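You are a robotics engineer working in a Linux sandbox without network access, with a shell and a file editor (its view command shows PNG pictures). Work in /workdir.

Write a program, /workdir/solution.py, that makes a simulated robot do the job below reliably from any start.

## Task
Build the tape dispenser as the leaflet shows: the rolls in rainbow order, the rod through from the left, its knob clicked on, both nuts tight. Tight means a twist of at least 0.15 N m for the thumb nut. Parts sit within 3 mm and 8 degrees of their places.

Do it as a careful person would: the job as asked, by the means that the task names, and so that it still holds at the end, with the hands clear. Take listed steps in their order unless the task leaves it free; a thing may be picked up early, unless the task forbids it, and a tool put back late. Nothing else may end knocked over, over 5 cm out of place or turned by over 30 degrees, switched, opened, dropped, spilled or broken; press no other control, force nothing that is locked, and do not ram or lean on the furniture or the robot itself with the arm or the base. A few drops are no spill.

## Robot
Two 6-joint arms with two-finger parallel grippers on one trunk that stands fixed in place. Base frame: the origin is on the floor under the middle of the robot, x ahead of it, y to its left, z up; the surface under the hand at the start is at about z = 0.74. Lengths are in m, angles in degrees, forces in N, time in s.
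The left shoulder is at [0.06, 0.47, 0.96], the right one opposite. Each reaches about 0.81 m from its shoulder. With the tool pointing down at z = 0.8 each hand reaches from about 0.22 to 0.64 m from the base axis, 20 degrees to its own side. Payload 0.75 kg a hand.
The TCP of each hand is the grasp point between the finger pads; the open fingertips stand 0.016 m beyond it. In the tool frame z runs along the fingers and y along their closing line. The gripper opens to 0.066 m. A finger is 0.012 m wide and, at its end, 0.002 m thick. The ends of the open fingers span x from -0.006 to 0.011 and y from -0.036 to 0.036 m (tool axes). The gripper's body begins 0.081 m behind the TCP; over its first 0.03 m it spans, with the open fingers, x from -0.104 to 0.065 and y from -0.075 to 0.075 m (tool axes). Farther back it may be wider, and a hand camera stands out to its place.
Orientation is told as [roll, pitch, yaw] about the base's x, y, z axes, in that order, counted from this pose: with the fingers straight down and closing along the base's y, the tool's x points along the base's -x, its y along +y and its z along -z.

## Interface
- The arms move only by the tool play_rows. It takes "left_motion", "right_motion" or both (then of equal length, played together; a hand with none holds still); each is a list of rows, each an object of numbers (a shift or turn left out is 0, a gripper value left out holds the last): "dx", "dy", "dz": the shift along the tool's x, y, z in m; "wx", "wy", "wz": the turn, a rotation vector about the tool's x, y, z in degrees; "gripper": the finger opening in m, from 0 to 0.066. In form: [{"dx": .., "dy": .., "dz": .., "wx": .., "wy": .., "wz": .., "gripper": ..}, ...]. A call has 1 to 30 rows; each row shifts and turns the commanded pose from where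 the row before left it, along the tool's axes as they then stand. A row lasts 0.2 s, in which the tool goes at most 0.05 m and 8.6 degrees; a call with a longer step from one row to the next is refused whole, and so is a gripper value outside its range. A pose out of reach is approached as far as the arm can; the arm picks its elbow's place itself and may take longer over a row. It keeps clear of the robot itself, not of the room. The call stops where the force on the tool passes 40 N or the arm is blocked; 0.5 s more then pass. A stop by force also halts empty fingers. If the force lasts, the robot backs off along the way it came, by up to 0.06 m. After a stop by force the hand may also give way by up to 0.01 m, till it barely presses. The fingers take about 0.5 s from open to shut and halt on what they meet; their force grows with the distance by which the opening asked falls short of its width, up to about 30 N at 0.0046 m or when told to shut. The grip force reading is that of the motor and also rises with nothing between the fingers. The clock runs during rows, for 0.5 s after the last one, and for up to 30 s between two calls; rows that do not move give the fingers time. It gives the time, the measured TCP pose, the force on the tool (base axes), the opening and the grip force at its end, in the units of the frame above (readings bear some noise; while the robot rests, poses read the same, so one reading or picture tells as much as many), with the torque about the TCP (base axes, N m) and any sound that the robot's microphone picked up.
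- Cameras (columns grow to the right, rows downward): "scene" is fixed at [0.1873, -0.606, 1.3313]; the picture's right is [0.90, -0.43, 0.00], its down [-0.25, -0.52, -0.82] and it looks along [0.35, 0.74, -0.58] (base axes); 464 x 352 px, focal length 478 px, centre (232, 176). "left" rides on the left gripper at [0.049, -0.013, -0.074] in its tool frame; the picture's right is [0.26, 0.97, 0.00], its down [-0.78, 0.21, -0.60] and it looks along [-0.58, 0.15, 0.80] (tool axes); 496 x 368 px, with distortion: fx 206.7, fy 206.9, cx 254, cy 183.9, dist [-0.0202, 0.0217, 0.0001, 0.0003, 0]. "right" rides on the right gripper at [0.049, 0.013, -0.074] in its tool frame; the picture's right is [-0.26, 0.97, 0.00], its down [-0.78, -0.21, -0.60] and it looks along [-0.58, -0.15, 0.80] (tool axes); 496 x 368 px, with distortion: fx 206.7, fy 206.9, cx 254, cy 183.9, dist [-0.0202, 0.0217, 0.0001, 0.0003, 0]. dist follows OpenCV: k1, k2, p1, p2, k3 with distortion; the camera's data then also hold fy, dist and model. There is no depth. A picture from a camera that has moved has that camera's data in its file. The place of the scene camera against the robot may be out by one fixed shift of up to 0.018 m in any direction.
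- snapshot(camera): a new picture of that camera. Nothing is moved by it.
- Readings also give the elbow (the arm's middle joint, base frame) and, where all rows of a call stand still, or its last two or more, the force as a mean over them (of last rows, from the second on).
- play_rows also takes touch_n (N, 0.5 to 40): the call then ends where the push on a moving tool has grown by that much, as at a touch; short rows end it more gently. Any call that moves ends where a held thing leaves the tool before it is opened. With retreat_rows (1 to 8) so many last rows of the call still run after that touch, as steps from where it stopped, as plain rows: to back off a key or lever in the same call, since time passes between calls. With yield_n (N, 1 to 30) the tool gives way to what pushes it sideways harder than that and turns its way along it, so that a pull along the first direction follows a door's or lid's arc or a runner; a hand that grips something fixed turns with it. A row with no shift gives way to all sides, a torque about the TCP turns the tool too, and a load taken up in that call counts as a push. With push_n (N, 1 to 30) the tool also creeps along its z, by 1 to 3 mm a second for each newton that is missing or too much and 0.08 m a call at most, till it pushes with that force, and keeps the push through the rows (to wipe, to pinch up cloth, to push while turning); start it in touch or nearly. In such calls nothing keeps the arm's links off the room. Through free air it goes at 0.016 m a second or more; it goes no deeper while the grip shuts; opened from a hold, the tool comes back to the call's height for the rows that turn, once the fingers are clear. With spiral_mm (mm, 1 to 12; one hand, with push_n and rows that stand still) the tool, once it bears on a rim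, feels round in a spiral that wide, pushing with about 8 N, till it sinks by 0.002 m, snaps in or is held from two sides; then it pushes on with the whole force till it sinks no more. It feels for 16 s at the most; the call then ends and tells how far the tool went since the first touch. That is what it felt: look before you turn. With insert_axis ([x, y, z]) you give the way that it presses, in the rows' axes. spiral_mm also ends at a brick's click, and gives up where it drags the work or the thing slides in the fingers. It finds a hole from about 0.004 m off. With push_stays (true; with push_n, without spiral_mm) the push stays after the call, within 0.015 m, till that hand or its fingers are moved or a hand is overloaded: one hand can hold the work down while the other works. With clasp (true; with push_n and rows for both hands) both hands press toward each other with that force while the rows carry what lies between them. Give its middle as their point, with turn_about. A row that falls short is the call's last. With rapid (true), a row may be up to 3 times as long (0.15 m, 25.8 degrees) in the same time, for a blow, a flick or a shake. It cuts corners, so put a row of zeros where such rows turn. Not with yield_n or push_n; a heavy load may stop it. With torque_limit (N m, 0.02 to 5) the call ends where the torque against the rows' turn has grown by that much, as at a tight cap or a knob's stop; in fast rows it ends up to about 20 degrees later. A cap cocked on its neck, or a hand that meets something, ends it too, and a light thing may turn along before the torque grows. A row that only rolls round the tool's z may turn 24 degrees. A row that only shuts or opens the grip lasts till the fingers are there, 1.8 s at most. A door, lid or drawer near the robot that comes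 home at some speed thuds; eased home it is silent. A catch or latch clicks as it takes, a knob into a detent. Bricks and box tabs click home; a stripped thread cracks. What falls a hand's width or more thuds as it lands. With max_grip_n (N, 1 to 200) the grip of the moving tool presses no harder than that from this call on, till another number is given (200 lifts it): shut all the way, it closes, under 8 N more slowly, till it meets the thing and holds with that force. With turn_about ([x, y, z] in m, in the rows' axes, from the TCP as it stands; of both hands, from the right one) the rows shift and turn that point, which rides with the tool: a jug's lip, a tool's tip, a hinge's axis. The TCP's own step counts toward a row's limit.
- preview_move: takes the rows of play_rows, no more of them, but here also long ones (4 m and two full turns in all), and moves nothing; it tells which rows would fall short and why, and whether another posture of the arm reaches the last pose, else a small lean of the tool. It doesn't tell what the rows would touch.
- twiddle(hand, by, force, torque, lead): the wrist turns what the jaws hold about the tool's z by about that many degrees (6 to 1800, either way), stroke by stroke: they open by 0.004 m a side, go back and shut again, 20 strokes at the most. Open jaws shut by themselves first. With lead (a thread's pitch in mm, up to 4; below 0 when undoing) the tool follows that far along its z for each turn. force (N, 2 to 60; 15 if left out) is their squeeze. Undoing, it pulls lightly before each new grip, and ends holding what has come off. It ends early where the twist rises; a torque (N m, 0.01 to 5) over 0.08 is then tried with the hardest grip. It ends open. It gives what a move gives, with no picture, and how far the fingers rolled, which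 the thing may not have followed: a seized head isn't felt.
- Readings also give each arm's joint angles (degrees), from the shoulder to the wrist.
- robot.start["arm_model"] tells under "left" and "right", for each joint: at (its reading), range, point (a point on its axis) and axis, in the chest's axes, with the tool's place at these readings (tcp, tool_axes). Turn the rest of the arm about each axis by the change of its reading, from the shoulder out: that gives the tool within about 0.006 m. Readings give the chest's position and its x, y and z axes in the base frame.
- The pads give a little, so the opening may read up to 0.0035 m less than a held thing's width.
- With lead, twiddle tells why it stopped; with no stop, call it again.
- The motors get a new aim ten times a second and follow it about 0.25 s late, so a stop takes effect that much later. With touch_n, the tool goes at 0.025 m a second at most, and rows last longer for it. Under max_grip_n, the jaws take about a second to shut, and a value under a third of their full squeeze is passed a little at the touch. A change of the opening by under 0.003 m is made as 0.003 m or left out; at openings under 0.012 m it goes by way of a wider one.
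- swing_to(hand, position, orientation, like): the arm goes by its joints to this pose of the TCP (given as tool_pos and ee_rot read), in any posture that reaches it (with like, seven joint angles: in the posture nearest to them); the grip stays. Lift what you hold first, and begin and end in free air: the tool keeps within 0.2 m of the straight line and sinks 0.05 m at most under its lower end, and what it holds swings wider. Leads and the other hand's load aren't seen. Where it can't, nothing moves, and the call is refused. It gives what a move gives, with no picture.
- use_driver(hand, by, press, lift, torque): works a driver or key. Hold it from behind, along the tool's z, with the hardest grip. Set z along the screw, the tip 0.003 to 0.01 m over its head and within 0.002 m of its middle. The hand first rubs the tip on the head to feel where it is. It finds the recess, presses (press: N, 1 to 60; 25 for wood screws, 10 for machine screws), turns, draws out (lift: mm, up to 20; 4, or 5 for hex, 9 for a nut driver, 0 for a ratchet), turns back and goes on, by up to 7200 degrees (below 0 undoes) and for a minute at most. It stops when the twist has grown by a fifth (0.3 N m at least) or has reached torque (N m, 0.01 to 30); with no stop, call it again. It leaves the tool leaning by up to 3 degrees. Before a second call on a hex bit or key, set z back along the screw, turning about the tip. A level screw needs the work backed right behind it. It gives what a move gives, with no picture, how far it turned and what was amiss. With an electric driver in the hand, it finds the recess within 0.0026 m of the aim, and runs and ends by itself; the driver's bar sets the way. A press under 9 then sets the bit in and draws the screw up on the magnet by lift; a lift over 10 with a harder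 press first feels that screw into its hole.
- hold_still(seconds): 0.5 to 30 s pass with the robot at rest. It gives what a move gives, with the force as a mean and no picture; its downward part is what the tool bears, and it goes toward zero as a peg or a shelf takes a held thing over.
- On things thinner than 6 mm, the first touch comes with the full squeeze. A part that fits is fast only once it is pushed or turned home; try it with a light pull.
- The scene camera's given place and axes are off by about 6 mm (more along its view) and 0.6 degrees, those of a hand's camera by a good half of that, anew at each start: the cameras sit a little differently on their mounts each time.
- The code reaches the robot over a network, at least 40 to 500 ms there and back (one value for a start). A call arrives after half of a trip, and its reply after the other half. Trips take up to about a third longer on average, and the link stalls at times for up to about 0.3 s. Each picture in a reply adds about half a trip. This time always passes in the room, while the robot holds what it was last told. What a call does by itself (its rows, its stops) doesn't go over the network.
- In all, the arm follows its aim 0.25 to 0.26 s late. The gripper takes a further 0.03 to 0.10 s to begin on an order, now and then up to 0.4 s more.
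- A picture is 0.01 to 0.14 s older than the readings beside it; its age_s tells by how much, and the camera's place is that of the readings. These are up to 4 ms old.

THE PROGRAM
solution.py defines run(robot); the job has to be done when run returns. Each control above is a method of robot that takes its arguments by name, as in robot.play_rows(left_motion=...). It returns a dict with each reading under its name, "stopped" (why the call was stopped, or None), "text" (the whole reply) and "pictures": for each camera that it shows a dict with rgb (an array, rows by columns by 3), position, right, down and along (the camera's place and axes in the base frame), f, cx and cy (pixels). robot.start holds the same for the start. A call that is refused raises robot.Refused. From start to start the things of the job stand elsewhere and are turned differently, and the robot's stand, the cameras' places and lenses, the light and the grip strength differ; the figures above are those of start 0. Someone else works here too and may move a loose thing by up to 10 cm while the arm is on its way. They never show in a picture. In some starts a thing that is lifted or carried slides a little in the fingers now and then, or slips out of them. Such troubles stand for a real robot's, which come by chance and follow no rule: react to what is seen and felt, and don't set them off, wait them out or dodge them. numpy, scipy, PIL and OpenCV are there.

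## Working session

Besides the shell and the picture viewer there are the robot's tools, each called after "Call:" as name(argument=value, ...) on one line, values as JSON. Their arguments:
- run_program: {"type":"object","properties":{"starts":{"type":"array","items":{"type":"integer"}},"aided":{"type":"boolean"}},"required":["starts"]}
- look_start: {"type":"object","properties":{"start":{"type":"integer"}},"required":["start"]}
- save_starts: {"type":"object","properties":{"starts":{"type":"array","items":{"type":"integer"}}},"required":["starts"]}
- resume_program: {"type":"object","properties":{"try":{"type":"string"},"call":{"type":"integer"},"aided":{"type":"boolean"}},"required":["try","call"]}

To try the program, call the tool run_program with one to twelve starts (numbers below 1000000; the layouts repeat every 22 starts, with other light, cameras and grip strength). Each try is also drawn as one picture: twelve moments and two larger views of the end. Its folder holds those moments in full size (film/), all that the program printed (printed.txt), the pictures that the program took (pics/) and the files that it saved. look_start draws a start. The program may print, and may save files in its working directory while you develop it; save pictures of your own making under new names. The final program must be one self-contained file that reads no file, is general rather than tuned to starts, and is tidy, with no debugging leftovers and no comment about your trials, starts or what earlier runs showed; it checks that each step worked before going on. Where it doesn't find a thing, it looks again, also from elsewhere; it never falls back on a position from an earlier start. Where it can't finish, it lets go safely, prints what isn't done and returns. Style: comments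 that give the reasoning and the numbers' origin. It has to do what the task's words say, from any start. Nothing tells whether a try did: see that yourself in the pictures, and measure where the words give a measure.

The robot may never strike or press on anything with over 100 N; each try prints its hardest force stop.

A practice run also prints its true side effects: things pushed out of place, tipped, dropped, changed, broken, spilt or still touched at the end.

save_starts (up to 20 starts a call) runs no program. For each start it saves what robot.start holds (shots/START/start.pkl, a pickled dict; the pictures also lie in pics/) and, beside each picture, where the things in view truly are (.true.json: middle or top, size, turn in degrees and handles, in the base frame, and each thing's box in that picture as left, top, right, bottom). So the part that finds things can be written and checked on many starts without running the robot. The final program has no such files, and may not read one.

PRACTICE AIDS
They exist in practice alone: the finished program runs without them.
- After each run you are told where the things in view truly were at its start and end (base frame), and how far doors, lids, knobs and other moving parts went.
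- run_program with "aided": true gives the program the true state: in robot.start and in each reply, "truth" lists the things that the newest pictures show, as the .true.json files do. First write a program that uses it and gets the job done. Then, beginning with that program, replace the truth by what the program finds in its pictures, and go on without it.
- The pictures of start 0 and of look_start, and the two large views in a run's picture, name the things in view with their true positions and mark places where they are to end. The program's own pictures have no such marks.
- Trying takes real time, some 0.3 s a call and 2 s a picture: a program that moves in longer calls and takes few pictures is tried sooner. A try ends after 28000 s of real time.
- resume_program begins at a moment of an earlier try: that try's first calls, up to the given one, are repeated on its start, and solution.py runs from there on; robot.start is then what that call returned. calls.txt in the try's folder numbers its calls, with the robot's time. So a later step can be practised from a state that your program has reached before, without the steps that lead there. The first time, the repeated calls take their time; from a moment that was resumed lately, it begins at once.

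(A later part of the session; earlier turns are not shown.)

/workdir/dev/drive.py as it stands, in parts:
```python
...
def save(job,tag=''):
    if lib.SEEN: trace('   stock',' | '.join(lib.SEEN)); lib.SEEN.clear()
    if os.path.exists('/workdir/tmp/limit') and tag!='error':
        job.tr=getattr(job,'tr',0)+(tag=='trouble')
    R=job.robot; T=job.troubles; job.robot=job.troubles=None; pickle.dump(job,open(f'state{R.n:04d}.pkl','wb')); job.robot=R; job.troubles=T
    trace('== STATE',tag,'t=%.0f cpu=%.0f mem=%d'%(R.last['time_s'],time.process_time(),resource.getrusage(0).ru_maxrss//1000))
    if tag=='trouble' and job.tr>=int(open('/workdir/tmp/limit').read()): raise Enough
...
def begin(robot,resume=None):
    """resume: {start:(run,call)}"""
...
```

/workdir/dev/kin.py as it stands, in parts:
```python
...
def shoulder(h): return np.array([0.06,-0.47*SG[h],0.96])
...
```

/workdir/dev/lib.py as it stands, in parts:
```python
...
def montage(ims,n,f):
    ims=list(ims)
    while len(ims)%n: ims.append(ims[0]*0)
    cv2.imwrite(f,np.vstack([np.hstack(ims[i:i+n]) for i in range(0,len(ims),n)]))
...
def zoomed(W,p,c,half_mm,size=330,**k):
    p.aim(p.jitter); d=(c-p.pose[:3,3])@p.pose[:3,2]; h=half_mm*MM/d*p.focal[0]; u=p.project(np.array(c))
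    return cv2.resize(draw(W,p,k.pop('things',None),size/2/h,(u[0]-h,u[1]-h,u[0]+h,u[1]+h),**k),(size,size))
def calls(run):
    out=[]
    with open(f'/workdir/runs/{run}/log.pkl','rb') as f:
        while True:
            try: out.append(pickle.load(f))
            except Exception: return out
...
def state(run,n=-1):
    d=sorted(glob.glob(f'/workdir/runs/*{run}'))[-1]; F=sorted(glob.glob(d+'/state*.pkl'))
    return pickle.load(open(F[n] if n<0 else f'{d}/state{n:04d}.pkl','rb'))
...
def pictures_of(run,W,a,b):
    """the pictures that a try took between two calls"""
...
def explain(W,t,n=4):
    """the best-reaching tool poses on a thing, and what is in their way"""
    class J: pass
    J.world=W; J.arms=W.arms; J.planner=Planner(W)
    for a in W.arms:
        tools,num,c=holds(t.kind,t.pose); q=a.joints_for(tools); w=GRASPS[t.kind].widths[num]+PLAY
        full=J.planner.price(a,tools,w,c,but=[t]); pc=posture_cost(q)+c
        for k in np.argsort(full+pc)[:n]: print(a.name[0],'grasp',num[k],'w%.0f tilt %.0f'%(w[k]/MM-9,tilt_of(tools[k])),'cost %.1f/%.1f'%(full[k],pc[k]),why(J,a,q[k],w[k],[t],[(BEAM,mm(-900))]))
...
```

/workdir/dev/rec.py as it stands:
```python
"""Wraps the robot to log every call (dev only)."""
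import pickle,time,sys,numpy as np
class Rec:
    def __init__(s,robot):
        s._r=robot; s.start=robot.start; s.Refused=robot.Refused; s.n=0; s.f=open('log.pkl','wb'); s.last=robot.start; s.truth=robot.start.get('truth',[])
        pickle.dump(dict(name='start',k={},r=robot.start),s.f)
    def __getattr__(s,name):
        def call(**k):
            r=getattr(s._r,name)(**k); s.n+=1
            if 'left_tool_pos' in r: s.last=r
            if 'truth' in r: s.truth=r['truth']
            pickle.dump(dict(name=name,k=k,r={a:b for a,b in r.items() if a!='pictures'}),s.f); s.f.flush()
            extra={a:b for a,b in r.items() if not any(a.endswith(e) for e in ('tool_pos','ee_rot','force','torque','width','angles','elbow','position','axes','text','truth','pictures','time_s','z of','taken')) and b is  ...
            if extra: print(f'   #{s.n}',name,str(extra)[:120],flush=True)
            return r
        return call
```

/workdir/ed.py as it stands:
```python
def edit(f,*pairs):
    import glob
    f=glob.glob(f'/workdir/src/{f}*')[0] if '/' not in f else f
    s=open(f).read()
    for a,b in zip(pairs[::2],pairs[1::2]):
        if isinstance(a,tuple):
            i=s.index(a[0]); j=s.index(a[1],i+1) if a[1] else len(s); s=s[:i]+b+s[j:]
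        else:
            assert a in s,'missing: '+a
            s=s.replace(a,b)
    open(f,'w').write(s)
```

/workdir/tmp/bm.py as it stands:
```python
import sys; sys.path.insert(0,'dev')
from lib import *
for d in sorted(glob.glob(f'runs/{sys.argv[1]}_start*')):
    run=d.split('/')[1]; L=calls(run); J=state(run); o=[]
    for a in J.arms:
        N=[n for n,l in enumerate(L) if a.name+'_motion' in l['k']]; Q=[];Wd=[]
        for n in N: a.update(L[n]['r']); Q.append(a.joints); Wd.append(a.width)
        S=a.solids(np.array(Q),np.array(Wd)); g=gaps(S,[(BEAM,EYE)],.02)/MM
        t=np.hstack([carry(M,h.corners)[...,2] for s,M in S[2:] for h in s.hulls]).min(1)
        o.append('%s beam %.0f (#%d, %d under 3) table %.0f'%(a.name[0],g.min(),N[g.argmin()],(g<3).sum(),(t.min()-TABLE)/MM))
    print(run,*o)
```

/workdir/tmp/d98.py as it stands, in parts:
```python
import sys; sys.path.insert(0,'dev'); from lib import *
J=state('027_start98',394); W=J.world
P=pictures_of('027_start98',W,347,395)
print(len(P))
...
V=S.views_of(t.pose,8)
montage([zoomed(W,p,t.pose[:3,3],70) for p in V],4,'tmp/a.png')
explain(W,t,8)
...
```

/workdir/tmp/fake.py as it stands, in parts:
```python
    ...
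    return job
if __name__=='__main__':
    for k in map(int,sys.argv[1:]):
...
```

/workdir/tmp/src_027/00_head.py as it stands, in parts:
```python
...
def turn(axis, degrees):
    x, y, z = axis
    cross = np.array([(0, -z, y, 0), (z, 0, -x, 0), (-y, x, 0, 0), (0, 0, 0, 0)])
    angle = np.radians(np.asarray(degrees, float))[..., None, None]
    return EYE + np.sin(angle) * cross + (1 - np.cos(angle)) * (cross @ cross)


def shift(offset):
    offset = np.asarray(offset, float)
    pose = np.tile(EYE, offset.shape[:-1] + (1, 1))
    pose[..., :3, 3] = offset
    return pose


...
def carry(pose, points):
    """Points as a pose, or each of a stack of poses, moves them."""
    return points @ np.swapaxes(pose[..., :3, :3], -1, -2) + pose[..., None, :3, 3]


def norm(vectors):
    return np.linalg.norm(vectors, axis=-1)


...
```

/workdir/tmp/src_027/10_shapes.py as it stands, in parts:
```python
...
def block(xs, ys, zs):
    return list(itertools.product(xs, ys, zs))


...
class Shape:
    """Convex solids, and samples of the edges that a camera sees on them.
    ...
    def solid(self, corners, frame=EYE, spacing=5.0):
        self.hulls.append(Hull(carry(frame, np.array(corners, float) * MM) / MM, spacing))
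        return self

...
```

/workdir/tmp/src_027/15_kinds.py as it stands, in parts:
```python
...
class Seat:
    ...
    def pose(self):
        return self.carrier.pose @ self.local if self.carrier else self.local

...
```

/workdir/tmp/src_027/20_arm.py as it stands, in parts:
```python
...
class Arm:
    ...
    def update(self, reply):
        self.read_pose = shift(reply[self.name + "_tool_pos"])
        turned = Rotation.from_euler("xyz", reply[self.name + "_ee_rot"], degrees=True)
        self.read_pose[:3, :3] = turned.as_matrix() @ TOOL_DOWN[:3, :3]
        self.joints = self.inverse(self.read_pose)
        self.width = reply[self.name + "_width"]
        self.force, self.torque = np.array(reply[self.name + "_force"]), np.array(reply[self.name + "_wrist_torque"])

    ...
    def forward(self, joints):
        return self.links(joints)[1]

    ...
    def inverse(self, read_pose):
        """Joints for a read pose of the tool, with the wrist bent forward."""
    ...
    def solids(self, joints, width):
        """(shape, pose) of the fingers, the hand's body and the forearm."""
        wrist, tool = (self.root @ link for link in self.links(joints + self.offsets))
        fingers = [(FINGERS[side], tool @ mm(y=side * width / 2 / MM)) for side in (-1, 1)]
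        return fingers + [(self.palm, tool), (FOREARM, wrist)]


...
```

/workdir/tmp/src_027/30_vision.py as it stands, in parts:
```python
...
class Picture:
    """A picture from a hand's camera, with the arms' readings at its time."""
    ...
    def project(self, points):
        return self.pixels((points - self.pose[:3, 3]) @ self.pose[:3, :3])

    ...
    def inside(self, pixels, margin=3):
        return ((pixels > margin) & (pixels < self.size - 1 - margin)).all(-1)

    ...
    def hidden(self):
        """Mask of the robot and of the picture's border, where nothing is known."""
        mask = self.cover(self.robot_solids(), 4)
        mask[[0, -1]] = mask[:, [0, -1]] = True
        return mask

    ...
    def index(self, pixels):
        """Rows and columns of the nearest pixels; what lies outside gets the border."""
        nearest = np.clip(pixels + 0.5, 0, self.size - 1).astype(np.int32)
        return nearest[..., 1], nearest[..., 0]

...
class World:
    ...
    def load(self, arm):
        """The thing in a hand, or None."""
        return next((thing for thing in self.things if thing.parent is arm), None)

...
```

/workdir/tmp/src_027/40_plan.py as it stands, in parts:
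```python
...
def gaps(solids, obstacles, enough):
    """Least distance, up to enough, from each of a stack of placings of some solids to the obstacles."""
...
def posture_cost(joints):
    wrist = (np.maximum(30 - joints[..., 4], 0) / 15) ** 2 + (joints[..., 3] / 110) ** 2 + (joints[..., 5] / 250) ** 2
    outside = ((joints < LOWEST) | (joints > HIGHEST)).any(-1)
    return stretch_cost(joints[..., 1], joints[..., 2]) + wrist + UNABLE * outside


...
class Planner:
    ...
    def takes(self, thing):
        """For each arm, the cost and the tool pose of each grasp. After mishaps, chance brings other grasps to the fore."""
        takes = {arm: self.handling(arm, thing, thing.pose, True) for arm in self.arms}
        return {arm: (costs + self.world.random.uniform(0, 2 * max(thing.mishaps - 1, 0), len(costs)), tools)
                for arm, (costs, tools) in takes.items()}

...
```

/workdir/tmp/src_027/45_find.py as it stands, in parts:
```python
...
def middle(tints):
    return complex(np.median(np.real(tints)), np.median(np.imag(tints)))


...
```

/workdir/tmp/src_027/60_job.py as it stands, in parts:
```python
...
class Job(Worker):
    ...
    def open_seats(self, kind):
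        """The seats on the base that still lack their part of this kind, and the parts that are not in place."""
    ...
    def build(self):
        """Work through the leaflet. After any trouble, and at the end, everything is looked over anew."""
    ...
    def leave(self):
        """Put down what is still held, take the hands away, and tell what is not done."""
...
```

```bash
cd /workdir && cat > tmp/cov.py <<'E'
import sys; sys.path.insert(0,'dev'); from lib import *
J=state('027_start98',394); W=J.world
L=calls('027_start98')
def pics(views,k):
    left=W.arms[0]; P=[]
    for arm in W.arms:
        for a in W.arms: a.joints=PARK; a.width=WIDE
        for x,y,lean,side,roll in views:
            bearing = np.degrees(np.arctan2(y - left.shoulder[1], x - left.shoulder[0]))
            tool = (shift((x, y - 0.015 * (k % 3), TABLE + 0.18)) @ turn(Z, bearing) @ turn(Y, -lean) @ turn(X, side) @ TOOL_DOWN @ turn(Z, roll * (1 - 0.3 * (k % 2))))
            arm.joints=left.inverse(tool)
            D=dict(L[0]['r']['pictures'][arm.name]); M=arm.forward(arm.joints)@arm.read_mount
            D.update(rgb=np.zeros((368,496,3),'u1'),position=M[:3,3],right=M[:3,0],down=M[:3,1],along=M[:3,2]); P.append(Picture(D,arm,W.arms))
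    return P
G=np.insert(GRID,2,TABLE,2)
def count(P,far=.36):
    return sum((~p.hidden[p.index(p.project(G))])&(norm(G-p.pose[:3,3])<far) for p in P)
if __name__=='__main__':
    ims=[]
    for k in (0,1):
      for far in (.36,.6):
        c=count(pics(SURVEY,k),far)
        im=cv2.applyColorMap((np.minimum(c,8)*31).astype('u1'),cv2.COLORMAP_JET); im[c==0]=0
        reach=np.min([norm(GRID-a.shoulder[:2]) for a in W.arms],0); im[np.abs(reach-.745)<.003]=255
        ims.append(cv2.resize(im[::-1,::-1],None,fx=2,fy=2,interpolation=0))
    montage(ims,2,'tmp/a.png')
    for p in pics(SURVEY,0)[:10]: print(f1(p.joints[p.arm]),p.pose[:3,3],p.pose[:3,2])
E
python tmp/cov.py
```

```text
[37.0 42.7 53.4 -0.0 63.8 135.0] [ 0.54  0.06  1.01] [ 0.04  0.31 -0.95]
[47.4 12.8 110.9 -0.0 16.3 135.0] [ 0.37  0.09  1.01] [ 0.32  0.05 -0.95]
[57.0 30.2 74.5 -0.0 90.3 45.0] [ 0.26  0.08  1.00] [ 0.49  0.19 -0.85]
[15.3 -10.5 136.4 39.8 51.8 -4.1] [ 0.25  0.32  0.99] [ 0.59 -0.21 -0.78]
[15.4 20.8 93.7 21.7 85.5 -13.4] [ 0.38  0.33  1.00] [ 0.27 -0.32 -0.91]
[30.4 38.2 64.2 -22.4 96.0 -82.8] [ 0.52  0.30  1.01] [-0.10 -0.16 -0.98]
[9.0 20.9 88.5 0.0 70.6 -90.0] [ 0.50  0.45  0.99] [ 0.12 -0.59 -0.79]
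[43.8 45.5 55.1 0.0 39.4 -135.0] [ 0.56  0.04  1.00] [-0.12 -0.62 -0.77]
[38.5 34.0 72.6 -32.0 62.1 -108.4] [ 0.55  0.20  1.01] [ 0.02 -0.19 -0.98]
[53.3 7.4 122.2 -66.3 37.6 -60.3] [ 0.37  0.22  1.00] [ 0.20 -0.40 -0.89]
```

View /workdir/tmp/a.png

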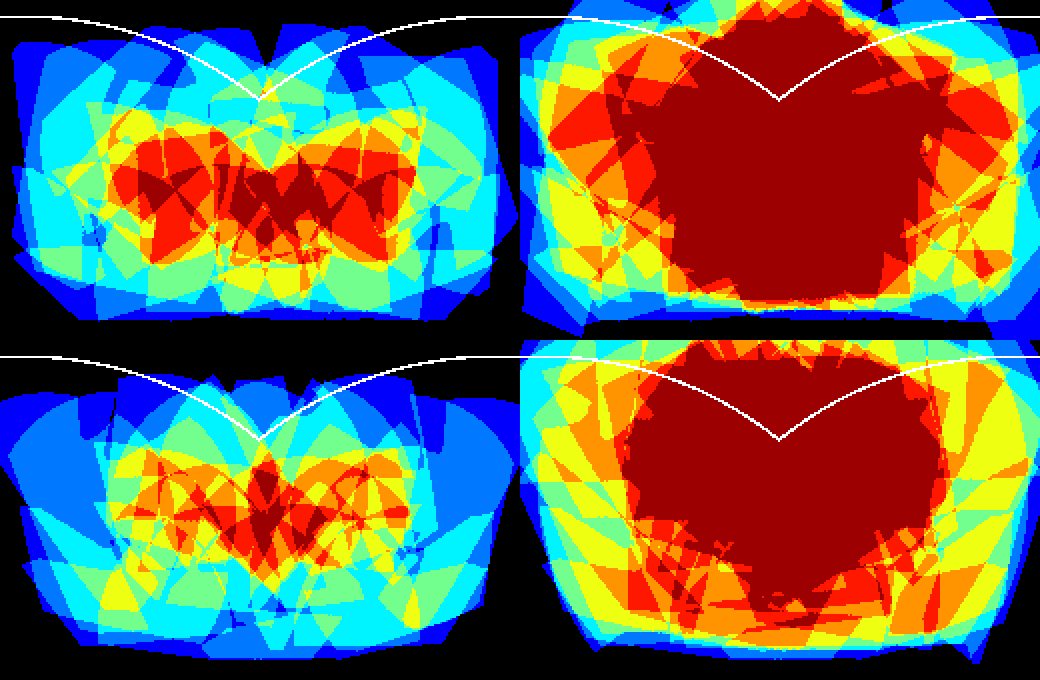

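```bash
cd /workdir && cat > tmp/d98b.py <<'E'
import sys; sys.path.insert(0,'dev'); from lib import *
J=state('027_start98',394); W=J.world
P=pictures_of('027_start98',W,347,395)+pictures_of('027_start98',W,429,476)
t=[t for t in W.kit if t not in W.things][0]
W.set(t,pickle.load(open('tmp/d98.pkl','rb')),ANYHOW/3,None)
V=[p for p in P if p.inside(p.project(t.pose[:3,3]),15)]
V.sort(key=lambda p:norm(p.pose[:3,3]-t.pose[:3,3]))
print([(p.i,round(norm(p.pose[:3,3]-t.pose[:3,3]),2)) for p in V])
montage([zoomed(W,p,t.pose[:3,3],110,size=300,things=[]) for p in V[:12]],4,'tmp/a.png')
E
python tmp/d98b.py; grep -n "BEAM" src/*.py | cut -c1-170
```

```text
[(436, np.float64(0.33)), (444, np.float64(0.44)), (389, np.float64(0.46)), (446, np.float64(0.5)), (464, np.float64(0.54)), (383, np.float64(0.55)), (468, np.float64(0.67))]
src/10_shapes.py:232:BEAM_X, BEAM_Z = 185.0, 842.0
src/10_shapes.py:233:BEAM = Shape().solid(block((-100, BEAM_X), (-380, 380), (700, BEAM_Z)), spacing=10)
src/30_vision.py:60:        return [(BEAM, EYE)] + [solid for arm, joints in self.joints.items()
src/40_plan.py:100:        solids, obstacles = arm.solids(joints, width), self.standing(but) + [(BEAM, EYE)]
src/40_plan.py:146:        back = np.where(hand[..., 2:] + carriers[0, 2, 3] < BEAM_Z * MM, hand @ headings.T, np.inf).min(1).T[which]
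src/40_plan.py:147:        costs = costs + UNABLE * (carriers[:, :1, 3] + back < (BEAM_X + 10) * MM)
src/40_plan.py:292:            for shape, pose in [*rival, *self.standing(near), (BEAM, EYE)]:
src/45_find.py:137:        heights[GRID[..., 0] < (BEAM_X + 25) * MM] = 0  # the beam hides this strip
src/47_station.py:31:            self.room[part] = np.minimum(self.room[part], points[..., 0].min(1) / MM - BEAM_X + 15)
```

View /workdir/tmp/a.png

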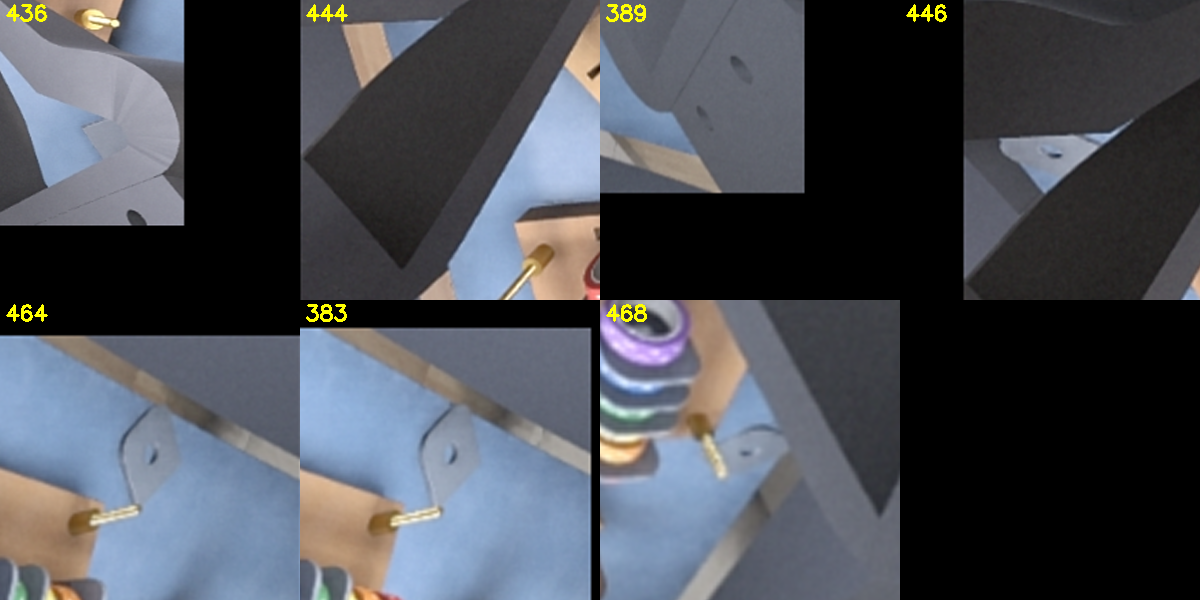

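```bash
cd /workdir && cat > tmp/d98c.py <<'E'
import sys; sys.path.insert(0,'dev'); import lib; from lib import *
J=state('027_start98',428); W=J.world
t=[t for t in W.kit if t not in W.things][0]
true=pickle.load(open('tmp/d98.pkl','rb')); true[2,3]=TABLE+.002
def survey(tag):
    W.set(t,true,ANYHOW/3,None); print(tag); explain(W,t,3)
    r=np.random.default_rng(1)
    for x in (.175,.19,.205,.22,.235):
        ok=0
        for k in range(16):
            W.set(t,shift((x,r.uniform(.11,.25)*r.choice([1,-1.4]),TABLE))@turn(Z,r.uniform(0,360))@RESTS['divider'][0],ANYHOW/3,None)
            ok+=min(c.min() for c,_ in J.planner.takes(t).values())<UNABLE
        print('  x',x,ok,end='')
    print()
survey('now')
lib.BEAM=Shape().solid(block((-100, BEAM_X), (-380, 380), (764, BEAM_Z)), spacing=10)
survey('floating')
for angle, edge in ((0, 25), (90, 26), (-90, -PLATE_FOOT)):
    GRASPS['divider'].add(turn(X, angle) @ mm(y=(edge + 4.7) / 2), (-125,-55,55,125), 4 / 3, edge - 4.7,UNABLE, flat=True)
survey('lean35')
for angle, edge in ((0, 25), (90, 26), (-90, -PLATE_FOOT)):
    GRASPS['divider'].add(turn(X, angle) @ mm(y=(edge + 4.7) / 2), (-100,-80,80,100), 4 / 3, edge - 4.7,UNABLE, flat=True)
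survey('lean10')
E
python tmp/d98c.py | grep -v "^r "
```

```text
now
l grasp 84 w20 tilt 1 cost 1013.9/0.2 [69.4 27.7 116.1 -1.1 39.5 118.9] beam -2.1
l grasp 90 w21 tilt 1 cost 1015.4/0.4 [70.8 30.0 111.3 -1.0 42.0 -149.8] beam -2.5
l grasp 96 w21 tilt 1 cost 1015.4/0.4 [70.8 30.0 111.3 -1.0 42.0 -149.8] beam -2.5
  x 0.175 0  x 0.19 0  x 0.205 11  x 0.22 14  x 0.235 16
floating
l grasp 84 w20 tilt 1 cost 1013.9/0.2 [69.4 27.7 116.1 -1.1 39.5 118.9] beam -2.1
l grasp 90 w21 tilt 1 cost 1015.4/0.4 [70.8 30.0 111.3 -1.0 42.0 -149.8] beam -2.5
l grasp 96 w21 tilt 1 cost 1015.4/0.4 [70.8 30.0 111.3 -1.0 42.0 -149.8] beam -2.5
  x 0.175 0  x 0.19 2  x 0.205 12  x 0.22 14  x 0.235 16
lean35
l grasp 141 w23 tilt 35 cost 1011.0/0.9 [59.8 47.6 83.9 11.4 84.9 -166.4] base 5.0, divider 8.4, red roll 8.0, beam -1.0
l grasp 145 w23 tilt 35 cost 1011.0/0.9 [59.8 47.6 83.9 11.4 84.9 -166.4] base 5.0, divider 8.4, red roll 8.0, beam -1.0
l grasp 144 w23 tilt 35 cost 1013.1/0.4 [59.6 48.5 82.6 11.2 85.3 13.5] base 1.2, divider -6.3, yellow roll 3.0, red roll -7.7, orange roll -2.8, green roll 9.2, beam -1.8, table 7.6
  x 0.175 0  x 0.19 7  x 0.205 14  x 0.22 15  x 0.235 16
lean10
l grasp 141 w23 tilt 35 cost 1011.0/0.9 [59.8 47.6 83.9 11.4 84.9 -166.4] base 5.0, divider 8.4, red roll 8.0, beam -1.0
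l grasp 145 w23 tilt 35 cost 1011.0/0.9 [59.8 47.6 83.9 11.4 84.9 -166.4] base 5.0, divider 8.4, red roll 8.0, beam -1.0
l grasp 144 w23 tilt 35 cost 1013.1/0.4 [59.6 48.5 82.6 11.2 85.3 13.5] base 1.2, divider -6.3, yellow roll 3.0, red roll -7.7, orange roll -2.8, green roll 9.2, beam -1.8, table 7.6
  x 0.175 0  x 0.19 7  x 0.205 14  x 0.22 16  x 0.235 16
```

```bash
cd /workdir && python - <<'E'
from ed import edit
edit('15','''    for angle, edge in ((0, 25), (90, top), (-90, -PLATE_FOOT)):  # a fingertip in the hole bears 4.7 mm off its middle
        grasps.add(turn(X, angle) @ mm(y=(edge + 4.7) / 2), (-110, -90, -70, 70, 90, 110), thickness / 3, edge - 4.7,
                   UNABLE, flat=True)
''','''    rounded_corner = np.degrees(np.arctan2(top - 15, 10)), np.hypot(top - 15, 10) + 15
    leans = np.add.outer((-90, 90), (-35, -20, 0, 20, 35)).ravel()
    for angle, edge in ((0, 25), rounded_corner, (90, top), (-90, -PLATE_FOOT)):
        # A fingertip in the hole bears 4.7 mm off its middle.
        grasps.add(turn(X, angle) @ mm(y=(edge + 4.7) / 2), leans, thickness / 3, edge - 4.7, UNABLE, flat=True)
''')
edit('10','''# The beam that carries the arms stands over the table's near edge. This is its upper front edge,
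# with 8 mm added, as the robot holds its arms that far off it.
''','''# The beam that carries the arms hangs over the table's near edge. This is its upper front edge,
# with 8 mm added all round, as the robot holds its arms that far off it.
''','(700, BEAM_Z)','(764, BEAM_Z)')
E
python - <<'E'
import re
s=open('/workdir/tmp/d98c.py').read()
open('/workdir/tmp/d98c.py','w').write(s[:s.index("lib.BEAM")])
E
python tmp/d98c.py | grep -v "^r "; grep -h "fetch divider\|fetch end" -A3 runs/02[3-7]_start*/out.txt | grep "grip" | grep -v "of 4$\|of 9$" | cut -c1-120
```

```text
now
l grasp 96 w25 tilt 35 cost 1.6/0.8 [54.4 42.7 94.5 31.3 69.7 -143.5] base 5.0, beam 6.4
l grasp 98 w25 tilt 20 cost 3.9/0.5 [60.2 36.2 101.7 21.7 56.5 -133.6] base 9.8, beam 1.9
l grasp 97 w25 tilt 35 cost 4.8/0.5 [54.0 43.4 93.8 31.1 69.9 36.3] base 4.9, plate rack 1.4, divider 9.8, beam 1.5, table 7.8
  x 0.175 0  x 0.19 13  x 0.205 16  x 0.22 16  x 0.235 16
#290    grip divider [-0.7 -0.6 -1.1 0.0 -0.4 0.2] width 49.2 of 50
#533    grip end plate [-0.7 -0.0 0.1 -0.0 -0.1 -0.1] width 49.1 of 50
#382    grip end plate [0.5 0.1 -1.4 0.2 -0.1 -0.1] width 49.1 of 50
#382    grip divider [0.0 -0.1 1.1 0.0 -0.4 0.2] width 49.2 of 50
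#433    grip divider [0.4 0.7 0.2 -0.7 0.2 -0.1] width 49.2 of 50
#565    grip end plate [-0.4 -1.0 0.2 0.3 -0.5 -0.1] width 49.2 of 50
#306    grip divider [-0.5 -0.9 0.3 0.2 -0.1 0.0] width 49.1 of 50
#371    grip divider [0.7 -0.7 -0.1 -0.2 0.1 -0.2] width 49.1 of 50
#404    grip divider [-0.1 0.2 -0.9 -0.1 -0.4 0.0] width 49.1 of 50
#535    grip divider [-1.3 0.2 1.1 -0.1 0.6 0.3] width 48.9 of 50
#354    grip divider [0.0 0.6 0.2 -0.1 -0.1 0.0] width 19.4 of 23
#381    grip divider [2.3 -1.4 1.9 -0.2 -0.5 0.1] width 48.9 of 50
#887    grip divider [3.3 1.8 4.2 -0.8 1.4 0.2] width 0.0 of 23
#947    grip divider [-0.5 -1.3 0.6 -0.1 0.5 0.2] width 17.0 of 20
#969    grip divider [-0.8 0.6 1.0 0.4 0.5 -0.0] width 17.0 of 20
#996    grip divider [2.5 1.8 2.1 -0.5 -0.7 -0.2] width 49.2 of 50
#516    grip end plate [-0.3 0.5 -0.7 0.1 0.3 0.1] width 49.1 of 50
#278    grip divider [1.0 -0.3 0.6 -0.1 0.1 -0.2] width 49.0 of 50
#309    grip divider [-0.0 0.0 -0.6 0.2 0.3 -0.1] width 49.2 of 50
#449    grip divider [0.7 0.6 2.7 -0.1 0.2 -0.2] width 0.0 of 21
#504    grip divider [-0.3 -0.0 0.6 -0.2 -0.2 -0.1] width 18.7 of 21
#568    grip divider [2.6 -0.3 1.5 0.6 -0.7 0.6] width 49.1 of 50
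#469    grip end plate [-1.0 0.5 -0.7 -0.1 0.0 0.0] width 49.1 of 50
#214    grip divider [-0.7 0.3 -0.0 0.0 -0.0 0.0] width 49.1 of 50
#382    grip end plate [-0.3 -0.2 -0.8 -0.0 -0.2 0.1] width 48.8 of 50
#414    grip divider [0.1 0.3 -1.1 0.4 -0.5 -0.2] width 49.1 of 50
#507    grip divider [0.8 -0.3 0.9 0.1 0.0 0.1] width 49.1 of 50
#566    grip divider [0.4 -0.6 -0.6 0.3 -0.1 0.1] width 49.1 of 50
#362    grip divider [0.6 0.7 0.2 0.0 0.4 -0.0] width 49.1 of 50
#391    grip divider [-0.5 0.3 -0.7 -0.1 -0.0 -0.1] width 49.1 of 50
#253    grip divider [0.6 -0.2 1.2 0.1 0.1 0.2] width 49.0 of 50
#417    grip end plate [1.1 -0.4 -0.3 -0.1 0.2 -0.2] width 49.0 of 50
#276    grip divider [0.4 0.4 0.3 0.0 -0.0 -0.1] width 49.3 of 50
#339    grip divider [1.1 0.3 -0.1 -0.0 0.2 0.0] width 49.3 of 50
#376    grip divider [0.4 0.6 -0.5 -0.1 0.2 -0.1] width 49.3 of 50
#402    grip end plate [0.3 0.8 -0.7 0.0 0.0 -0.0] width 49.1 of 50
```

```bash
cd /workdir && cat > tmp/cov2.py <<'E'
import sys; sys.path.insert(0,'tmp'); from cov import *
import itertools
strip=(GRID[...,0]<.23)&(np.abs(GRID[...,1])<.34)
C={}
left=W.arms[0]
for v in itertools.product((.25,.3),(0,.1,.2,.3),(-15,0,20),(-25,0,25),(90,135,160,-90,-135,-160)):
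    Ps=[pics([v],k) for k in (0,1)]
    q=np.array([P[0].joints[P[0].arm] for P in Ps])
    if posture_cost(q).max()>1.5: continue
    C[v]=np.array([count(P)[strip] for P in Ps])
base=np.array([count(pics(SURVEY,k))[strip] for k in (0,1)])
print((base>=3).mean(1),len(C))
for n in range(4):
    v=max(C,key=lambda v:np.sqrt(np.minimum(base+C[v],5)).sum()); base=base+C[v]
    p=pics([v],0)[0]
    print(v,(base>=3).mean(1),(base>=4).mean(1),f1(p.joints[p.arm]))
E
timeout 500 python tmp/cov2.py
```

```text
[ 0.07  0.03] 352
(0.3, 0.2, -15, 0, 160) [ 0.31  0.10] [ 0.08  0.01] [48.4 15.6 98.0 -0.0 81.4 -160.0]
(0.3, 0.1, -15, 0, 135) [ 0.48  0.35] [ 0.34  0.21] [57.0 30.2 74.5 0.0 90.3 -135.0]
(0.3, 0.2, -15, -25, 135) [ 0.65  0.52] [ 0.48  0.34] [36.7 17.7 98.6 21.6 84.0 -149.5]
(0.3, 0.2, -15, 0, 160) [ 0.72  0.62] [ 0.65  0.52] [48.4 15.6 98.0 -0.0 81.4 -160.0]
```

```bash
cd /workdir && python - <<'E'
from ed import edit
edit('55','''          (0.55, 0.2, 20, 25, 135), (0.4, 0.2, 40, 25, 135)]
''','''          (0.55, 0.2, 20, 25, 135), (0.4, 0.2, 40, 25, 135)]
# These look back at the table's near edge, where only a part that has fallen can lie.
BACKWARD = [(0.3, 0.07, -15, 0, 145), (0.3, 0.15, -15, 0, 160), (0.3, 0.2, -15, -25, 135), (0.3, 0.3, -15, -25, 145)]
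''','''        left, pictures = self.arms[0], []
''','''        left, pictures = self.arms[0], []
        views = SURVEY + BACKWARD * (0 < len(self.world.things) < len(KIT))
''','for x, y, lean, side, roll in SURVEY:','for x, y, lean, side, roll in views:')
E
cat > tmp/cov3.py <<'E'
import sys; sys.path.insert(0,'tmp'); from cov import *
strip=(GRID[...,0]<.23)&(np.abs(GRID[...,1])<.34)
for k in range(6):
    P=pics(SURVEY+BACKWARD,k); c=count(P)[strip]
    Q=[p.joints[p.arm] for p in P[9:14]]+[PARK]; a,b=W.arms
    path=np.vstack([np.linspace(u,v,30) for u,v in zip(Q,Q[1:])])
    S=a.solids(path,WIDE); low=min(carry(M,h.points)[...,2].min() for s,M in S for h in s.hulls)
    print(k,'cov %.2f %.2f'%((c>=2).mean(),(c>=3).mean()),'low %.3f'%low,'rival %.3f'%gaps(S,b.solids(PARK,WIDE),.3).min(),'cost',posture_cost(path).max())
print(np.array(Q))
E
python tmp/cov3.py; cat dev/loader.py
```

```text
0 cov 0.76 0.71 low 0.887 rival 0.300 cost 0.4628035488895024
1 cov 0.70 0.56 low 0.884 rival 0.300 cost 0.544290234237599
2 cov 0.76 0.69 low 0.888 rival 0.300 cost 1.1856930503067529
3 cov 0.72 0.60 low 0.884 rival 0.300 cost 0.3693314203511543
4 cov 0.76 0.70 low 0.888 rival 0.300 cost 0.7146996153306477
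5 cov 0.67 0.54 low 0.884 rival 0.300 cost 1.0164118189087863
[[  56.23   11.15  116.72  -63.71   40.34  -20.74]
 [  60.66   42.16   53.49    0.43   99.35  -99.86]
 [  55.29   26.95   80.02    0.56   88.02 -109.93]
 [  39.83   20.82   93.69   22.64   84.55 -105.69]
 [  25.79    8.83  111.72   22.63   79.30 -115.84]
 [   5.00  -25.00  120.00    0.00   80.00    0.00]]
import sys; sys.path.insert(0,'/workdir/dev')
from drive import *
@guard
def run(robot):
    job=begin(robot)
    job.build(); job.leave(); save(job,'done')
```

```bash
cd /workdir && cat dev/drive.py | cut -c1-200; python tmp/bm.py 027; grep -h "wrench" runs/027_start*/out.txt | cut -c1-130
```

```text
"""Dev driver: saves the job at each step and resumes from such a state."""
import lib
from lib import *
from rec import Rec
import traceback,resource
class Enough(Exception): pass
def save(job,tag=''):
    if lib.SEEN: trace('   stock',' | '.join(lib.SEEN)); lib.SEEN.clear()
    if os.path.exists('/workdir/tmp/limit') and tag!='error':
        job.tr=getattr(job,'tr',0)+(tag=='trouble')
    R=job.robot; T=job.troubles; job.robot=job.troubles=None; pickle.dump(job,open(f'state{R.n:04d}.pkl','wb')); job.robot=R; job.troubles=T
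    trace('== STATE',tag,'t=%.0f cpu=%.0f mem=%d'%(R.last['time_s'],time.process_time(),resource.getrusage(0).ru_maxrss//1000))
    if tag=='trouble' and job.tr>=int(open('/workdir/tmp/limit').read()): raise Enough
lib.trace_state=save
def trouble(job,t):
    if not isinstance(t,Trouble): traceback.print_exc(-3,file=sys.stdout)
    save(job,'trouble')
lib.trace_trouble=trouble
def begin(robot,resume=None):
    """resume: {start:(run,call)}"""
    sys.stdout=open('out.txt','w',buffering=1); R=Rec(robot); s=int(os.getcwd().split('start')[1].split('_')[0])
    if robot.start['time_s']>0:
        run,n=resume[s]; job=pickle.load(open(glob.glob(f'/workdir/runs/{run:03d}_start{s}*/state{n:04d}.pkl')[0],'rb')); job.robot=R; R.n=n
        lib.JOB=job; job.tr=0; job.troubles=Trouble,robot.Refused,ValueError,IndexError
        for a in job.arms:
            q=a.joints; a.update(robot.start); trace('resumed',a.name,f1(a.joints-q))
    else:
        job=lib.JOB=Job(R)
    job.s=s
    return job
def guard(f):
    def run(robot):
        try: f(robot)
        except Enough: pass
        except Exception: traceback.print_exc(-3,file=sys.stdout); save(lib.JOB,'error')
    return run
027_start103 l beam 7 (#335, 0 under 3) table 13 r beam 20 (#25, 0 under 3) table 58
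027_start86 l beam 7 (#1041, 0 under 3) table 5 r beam 7 (#879, 0 under 3) table 22
027_start88 l beam 5 (#958, 0 under 3) table 70 r beam 6 (#56, 0 under 3) table 14
027_start89 l beam 6 (#425, 0 under 3) table 21 r beam 2 (#976, 1 under 3) table 46
027_start90 l beam 9 (#277, 0 under 3) table 44 r beam 3 (#839, 1 under 3) table 32
027_start91 l beam 15 (#261, 0 under 3) table 21 r beam 9 (#478, 0 under 3) table 20
027_start92 l beam 4 (#253, 0 under 3) table 34 r beam 7 (#1049, 0 under 3) table 43
027_start93 l beam 9 (#658, 0 under 3) table 23 r beam 4 (#56, 0 under 3) table 18
027_start94 l beam 9 (#445, 0 under 3) table 27 r beam 7 (#535, 0 under 3) table 19
027_start95 l beam 10 (#355, 0 under 3) table 21 r beam 5 (#253, 0 under 3) table 42
027_start96 l beam 12 (#234, 0 under 3) table 14 r beam 18 (#444, 0 under 3) table 37
027_start98 l beam 18 (#123, 0 under 3) table 18 r beam 9 (#406, 0 under 3) table 65
#865    wrench [ 0.49  0.53  0.60  0.44] 23.0 [-0.3 -0.8 1.7]
#1024    wrench [ 0.34  0.44  0.45  0.49] 22.3 [-1.2 -1.1 1.8]
#900    wrench [ 0.24  0.33  0.38  0.34] 23.5 [0.2 -0.4 0.7]
#1066    wrench [ 0.42  0.34  0.32  0.27] 23.9 [1.8 -1.1 -0.4]
#814    wrench [ 0.30  0.36  0.33  0.32] 23.8 [1.2 -0.6 1.9]
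#982    wrench [ 0.39  0.46  0.30  0.18] 23.8 [1.4 -0.4 0.3]
#846    wrench [ 0.30  0.38  0.30  0.17] 23.6 [1.5 1.2 1.1]
#1000    wrench [ 0.25  0.45  0.33  0.43] 23.2 [-0.7 -1.4 1.1]
#862    wrench [ 0.50  0.25  0.26  0.26] 23.8 [1.2 -0.6 1.5]
#1004    wrench [ 0.43  0.46  0.42  0.32] 23.2 [-1.7 -0.8 0.5]
#774    wrench [ 0.26  0.33  0.39  0.32] 22.7 [-1.2 -0.6 1.2]
#939    wrench [ 0.28  0.41  0.37  0.26] 23.2 [1.2 -0.8 0.5]
#911    wrench [ 0.24  0.33  0.24  0.22] 24.0 [1.7 -0.1 0.6]
#1072    wrench [ 0.36  0.38  0.04  0.11] 24.0 [1.6 0.0 -0.0]
#988    wrench [ 0.51  0.43  0.23  0.28] 23.8 [2.2 -0.5 1.3]
#1134    wrench [ 0.40  0.45  0.45  0.40] 22.8 [-1.1 -1.2 2.4]
#824    wrench [ 0.24  0.48  0.39  0.21] 23.0 [-1.5 -0.9 0.9]
#1051    wrench [ 0.31  0.39  0.36  0.32] 23.5 [-1.1 -2.2 1.1]
#862    wrench [ 0.36  0.39  0.43  0.31] 23.1 [0.5 -1.6 0.5]
#1030    wrench [ 0.39  0.42  0.49  0.47] 22.4 [-0.3 -1.1 1.0]
#1126    wrench [ 0.43  0.40  0.31  0.26] 23.8 [1.6 -0.0 0.2]
#1329    wrench [ 0.45  0.60  0.58  0.50] 23.0 [-0.8 -1.0 1.2]
```

```bash
cd /workdir && R=027 W=150 ./q 96 490 560 | head -50; echo ......; R=027 W=150 ./q 96 735 880 | head -90
```

```text
#492 feed 0 aim [0.0 0.0 0.0] start [-0.0 -0.1 0.3]
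#493 gone [-0.1 0.4 -3.5] [1.0 0.3 12.7]
#497 feed 1 aim [-0.0 -0.0 0.0] start [-0.2 1.2 0.6]
#498 gone [-0.2 0.8 -3.5] [6.6 1.3 13.2]
#500 feed 2 aim [0.3 0.4 0.0] start [0.4 -0.2 -0.4]
#501 gone [0.4 0.6 -3.6] [6.4 2.4 14.0]
#505 feed 3 aim [0.1 -0.7 0.0] start [-0.3 -0.6 0.0]
#506 gone [-0.2 0.3 -3.2] [1.3 -0.4 12.5]
#507 feed 4 aim [-0.7 0.6 0.0] start [-1.0 0.2 0.6]
#508 gone [-0.6 0.6 -3.3] [1.3 0.2 11.4]
#509 feed 5 aim [1.0 -0.0 0.0] start [0.9 -0.4 -0.9]
#510 gone [1.9 -0.7 -6.9] [2.7 0.9 6.1]
#512 plate [1.2 4.3 8.6 1.2 -0.2 0.1]
#514 plate [1.2 0.6 8.9 -4.6 0.0 -0.0]
Looking again: the end plate does not go home
#514 == STATE trouble t=1009 cpu=106 mem=267
#530 feed 0 aim [0.0 0.0 0.0] start [0.1 0.6 0.4]
#531 gone [0.7 1.6 -7.6] [1.4 1.4 6.4]
#533 plate [0.3 2.8 9.7 0.9 -0.1 0.3]
#535 plate [-0.1 3.6 9.4 0.9 0.9 0.8]
Looking again: the end plate does not go home
#535 == STATE trouble t=1049 cpu=108 mem=267
......
#742 grip knob [-0.4 0.3 -0.9 0.4 0.4 0.2] width 20.9 of 22
#751 LOW rod 0.00/0 [-0.4 0.1 0.0 -0.0 0.3 -0.6]
#756 LOW rod 0.00/0 [0.0 0.0 0.9 -0.0 0.0 0.0]
#756 pushed to 0.3 of 1.0, seen [0.0 -0.0 0.0 -0.0 0.0 0.0] [-15.0 27.4 3.4]
#761 feed 0 aim [0.0 0.0 0.0] start [0.7 0.4 0.2]
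#762 gone [-10.1 -0.4 -1.6] [16.4 3.3 -6.1]
#763 squeeze 3 [6.4 9.6 1.0] [-0.9 -0.5 0.3] [-13.5 -0.6 -1.2] [-0.3 0.1 0.3]
#764 squeeze 5 [7.5 2.0 3.0] [-0.8 -0.4 0.2] [2.0 0.2 -0.2] [-0.1 -0.0 0.4]
#765 squeeze 7 [9.8 1.8 4.8] [-0.7 -0.9 0.1] [0.4 -0.1 0.7] [0.4 -0.8 0.1]
#766 squeeze 9 [10.8 -8.4 4.9] [-0.7 -1.0 0.1] [-24.8 -0.5 1.7] [0.3 -0.2 0.1]
 #767 play_rows {'stopped': 'stopped in row 4 (left hand): the force on the tool passed its limit at 40 N (the readings are from after t
#767 squeeze 11 [-1.8 -6.5 -0.7] [-0.5 -1.0 -0.2] [17.3 0.7 -0.0] [0.3 -0.3 0.1]
Looking again: the knob does not go home
#772 == STATE trouble t=1492 cpu=161 mem=269
#785 LOW rod 0.00/0 [0.0 0.0 0.9 0.0 -0.0 0.0]
#788 LOW rod 0.00/0 [0.0 -0.0 0.9 0.0 0.0 0.0]
#788 pushed to 0.7 of 1.0, seen [0.0 0.0 0.0 -0.0 0.0 -0.0] [-15.7 28.0 3.2]
#793 feed 0 aim [0.0 0.0 0.0] start [0.4 0.4 0.4]
#794 gone [-10.4 -0.9 -1.5] [15.9 1.5 -7.2]
#795 squeeze 3 [2.5 -2.8 0.0] [-1.0 -0.5 -0.2] [9.3 0.7 -1.7] [-0.6 0.2 -1.5]
#796 squeeze 5 [8.7 10.2 1.0] [-1.3 -0.8 -0.3] [-21.2 -0.2 -2.1] [-1.0 0.0 -1.5]
#797 squeeze 7 [11.3 2.2 3.3] [-1.6 -1.7 -0.1] [2.8 0.7 -1.1] [-1.2 -0.3 -0.9]
#798 squeeze 9 [8.9 -12.6 3.6] [-1.8 -1.6 -0.0] [-2.2 0.6 -2.8] [-1.3 0.1 -2.3]
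#799 squeeze 11 [12.7 -4.1 5.5] [-2.8 -1.4 -0.3] [-20.2 -0.8 -2.2] [-2.2 -0.1 -2.6]
#800 squeeze 13 [14.1 -5.5 7.0] [-5.0 -1.4 -0.5] [3.2 0.9 -4.3] [-2.2 -0.0 -2.5]
#801 squeeze 15 [14.7 -13.4 8.3] [-7.6 -1.5 -1.2] [2.4 0.7 -6.3] [-2.9 -0.1 -3.7]
#802 squeeze 17 [20.2 -10.8 9.2] [-8.9 -0.3 -1.0] [-7.1 0.5 -4.8] [-4.0 -0.1 -4.2]
Looking again: the knob does not go home
#807 == STATE trouble t=1553 cpu=163 mem=269
#839 LOW knob 0.16/38 [1.2 -0.1 0.3 -0.0 1.0 0.0]
#842 LOW rod 0.00/0 [0.4 0.2 0.2 0.0 1.3 -1.1]
#845 LOW rod 0.00/0 [0.1 0.0 0.9 0.0 -0.0 -0.0]
#845 pushed to -0.1 of 1.0, seen [-0.1 0.0 0.0 0.0 -0.0 -0.0] [-13.1 20.3 6.0]
#855 feed 0 aim [0.0 0.0 0.0] start [-0.7 0.3 0.1]
#856 gone [-10.2 -0.6 -1.4] [16.2 1.7 -7.4]
#857 squeeze 3 [4.3 -0.8 -0.1] [-0.5 -0.1 0.2] [-21.2 -2.6 2.4] [-0.3 -0.0 -0.0]
#858 squeeze 5 [8.0 4.7 1.5] [-0.1 -0.5 0.2] [6.7 3.6 -0.6] [0.2 0.0 0.6]
#859 squeeze 7 [10.8 7.2 2.3] [-0.3 -0.4 0.0] [-7.8 0.2 -0.1] [-0.0 0.3 0.4]
#860 squeeze 9 [12.7 3.2 4.6] [-0.5 -0.6 -0.1] [-31.0 -4.6 4.2] [-0.1 1.1 0.4]
#861 squeeze 11 [13.7 -3.8 5.3] [-0.5 -1.1 -0.1] [-16.0 -1.6 0.7] [0.0 1.1 0.5]
#862 squeeze 13 [16.8 -0.9 7.1] [-1.4 -1.5 -0.3] [-1.8 3.5 1.2] [0.7 0.6 1.3]
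 #863 play_rows {'heard': 'snap'}
#863 squeeze 15 [17.1 -9.6 8.3] [-2.1 -1.1 -0.1] [-18.2 0.7 2.9] [0.8 0.7 1.0]
#872 rests knob [0.1 -0.5 -0.0 0.0 0.2 -0.0]
```

```bash
cd /workdir && sed -n 425,431p runs/027_start98/calls.txt | cut -c1-120; cat > solution.py <<'E'
import sys; sys.path.insert(0,'/workdir/dev')
from drive import *
def hook(job,tag=''):
    save(job,tag)
    if not job.open_seats('divider')[0] or job.robot.n>640: raise Enough
lib.trace_state=hook
@guard
def run(robot):
    job=begin(robot,{98:(27,428)})
    job.build(); job.leave(); save(job,'done')
E
python - <<'E'
from ed import edit
edit('00','''Lengths are in m''','''The parts have under a millimetre of play, while the arms are read several millimetres off. So a
survey with the hands' cameras finds the kit by its edges and, from the same pictures, the arms' errors.
The base is slid to where both hands reach it. One hand then brings each part while the other watches
it go in. After any trouble, and at the end, the table is surveyed anew and the work goes on from what is seen.

Lengths are in m''')
E
```

```text
425 927.8 s play_rows
426 930.0 s play_rows
427 930.4 s snapshot
428 930.8 s snapshot
429 937.0 s play_rows
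430 943.9 s play_rows
431 949.9 s play_rows
```

Call:
resume_program(try="027_start98", call=428, aided=true)

```text
start 98: the program ran to its end; ended at 1503 s after 247 calls; force stops 0; side effects: none; picture: runs/028_start98/film.png
truly, at the start (base frame, m): dispenser base middle [0.492, -0.085, 0.767], turned 2.0 degrees; end plate middle [0.322, 0.209, 0.776], turned -55.0 degrees; end plate middle [0.428, 0.056, 0.776], turned -55.0 degrees; divider middle [0.339, 0.183, 0.772], turned -55.0 degrees; divider middle [0.357, 0.158, 0.772], turned -55.0 degrees; divider middle [0.375, 0.133, 0.772], turned -55.0 degrees; divider middle [0.393, 0.107, 0.772], turned -55.0 degrees; divider middle [0.411, 0.082, 0.772], turned -55.0 degrees; spotted tape roll middle [0.533, 0.158, 0.769], turned -87.0 degrees; spotted tape roll middle [0.427, 0.298, 0.747], turned -126.0 degrees; spotted tape roll middle [0.537, 0.09, 0.769], turned -87.0 degrees; spotted tape roll middle [0.551, 0.328, 0.761], turned -100.0 degrees; spotted tape roll middle [0.535, 0.124, 0.769], turned -87.0 degrees; spotted tape roll middle [0.531, 0.192, 0.769], turned -87.0 degrees; dispenser rod middle [0.698, 0.21, 0.762], turned 170.0 degrees; tear bar middle [0.652, 0.219, 0.762], turned -100.0 degrees
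truly, at the end (base frame, m): dispenser base middle [0.304, -0.027, 0.767], turned -87.0 degrees; end plate middle [0.322, 0.209, 0.776], turned -55.0 degrees; end plate middle [0.428, 0.056, 0.776], turned -55.0 degrees; divider middle [0.192, 0.116, 0.742], turned -130.0 degrees; divider middle [0.325, 0.026, 0.772], turned -87.0 degrees; divider middle [0.328, -0.026, 0.772], turned -87.0 degrees; divider middle [0.329, -0.052, 0.772], turned -87.0 degrees; divider middle [0.33, -0.078, 0.772], turned -88.0 degrees; spotted tape roll middle [0.325, 0.039, 0.771], turned -87.0 degrees; spotted tape roll middle [0.326, 0.012, 0.771], turned -87.0 degrees; spotted tape roll middle [0.327, -0.013, 0.771], turned -87.0 degrees; spotted tape roll middle [0.328, -0.038, 0.771], turned -87.0 degrees; spotted tape roll middle [0.331, -0.091, 0.771], turned -87.0 degrees; dispenser rod middle [0.698, 0.21, 0.762], turned 170.0 degrees; tear bar middle [0.652, 0.219, 0.762], turned -100.0 degrees; rod knob middle [0.538, 0.057, 0.761], turned -81.0 degrees
```

```bash
cd /workdir; R=028 W=170 ./q 98 428 700 | head -40; ls runs/028_start98
```

```text
#428 resumed left [-0.0 0.0 -0.1 -0.0 0.0 -0.0]
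#428 resumed right [-0.0 0.0 -0.0 0.0 0.0 -0.0]
#493 == STATE survey t=1069 cpu=36 mem=294
Looking again: a divider is nowhere to be seen
#493 == STATE trouble t=1069 cpu=36 mem=294
#553 == STATE survey t=1210 cpu=67 mem=296
Looking again: a divider is nowhere to be seen
#553 == STATE trouble t=1210 cpu=67 mem=296
#615 == STATE survey t=1361 cpu=99 mem=296
Looking again: a divider is nowhere to be seen
#615 == STATE trouble t=1361 cpu=99 mem=296
#675 == STATE survey t=1502 cpu=133 mem=299
calls.txt
film
film.png
log.pkl
looks
out.txt
pics
printed.txt
solution.py
state0493.pkl
state0553.pkl
state0615.pkl
state0675.pkl
```

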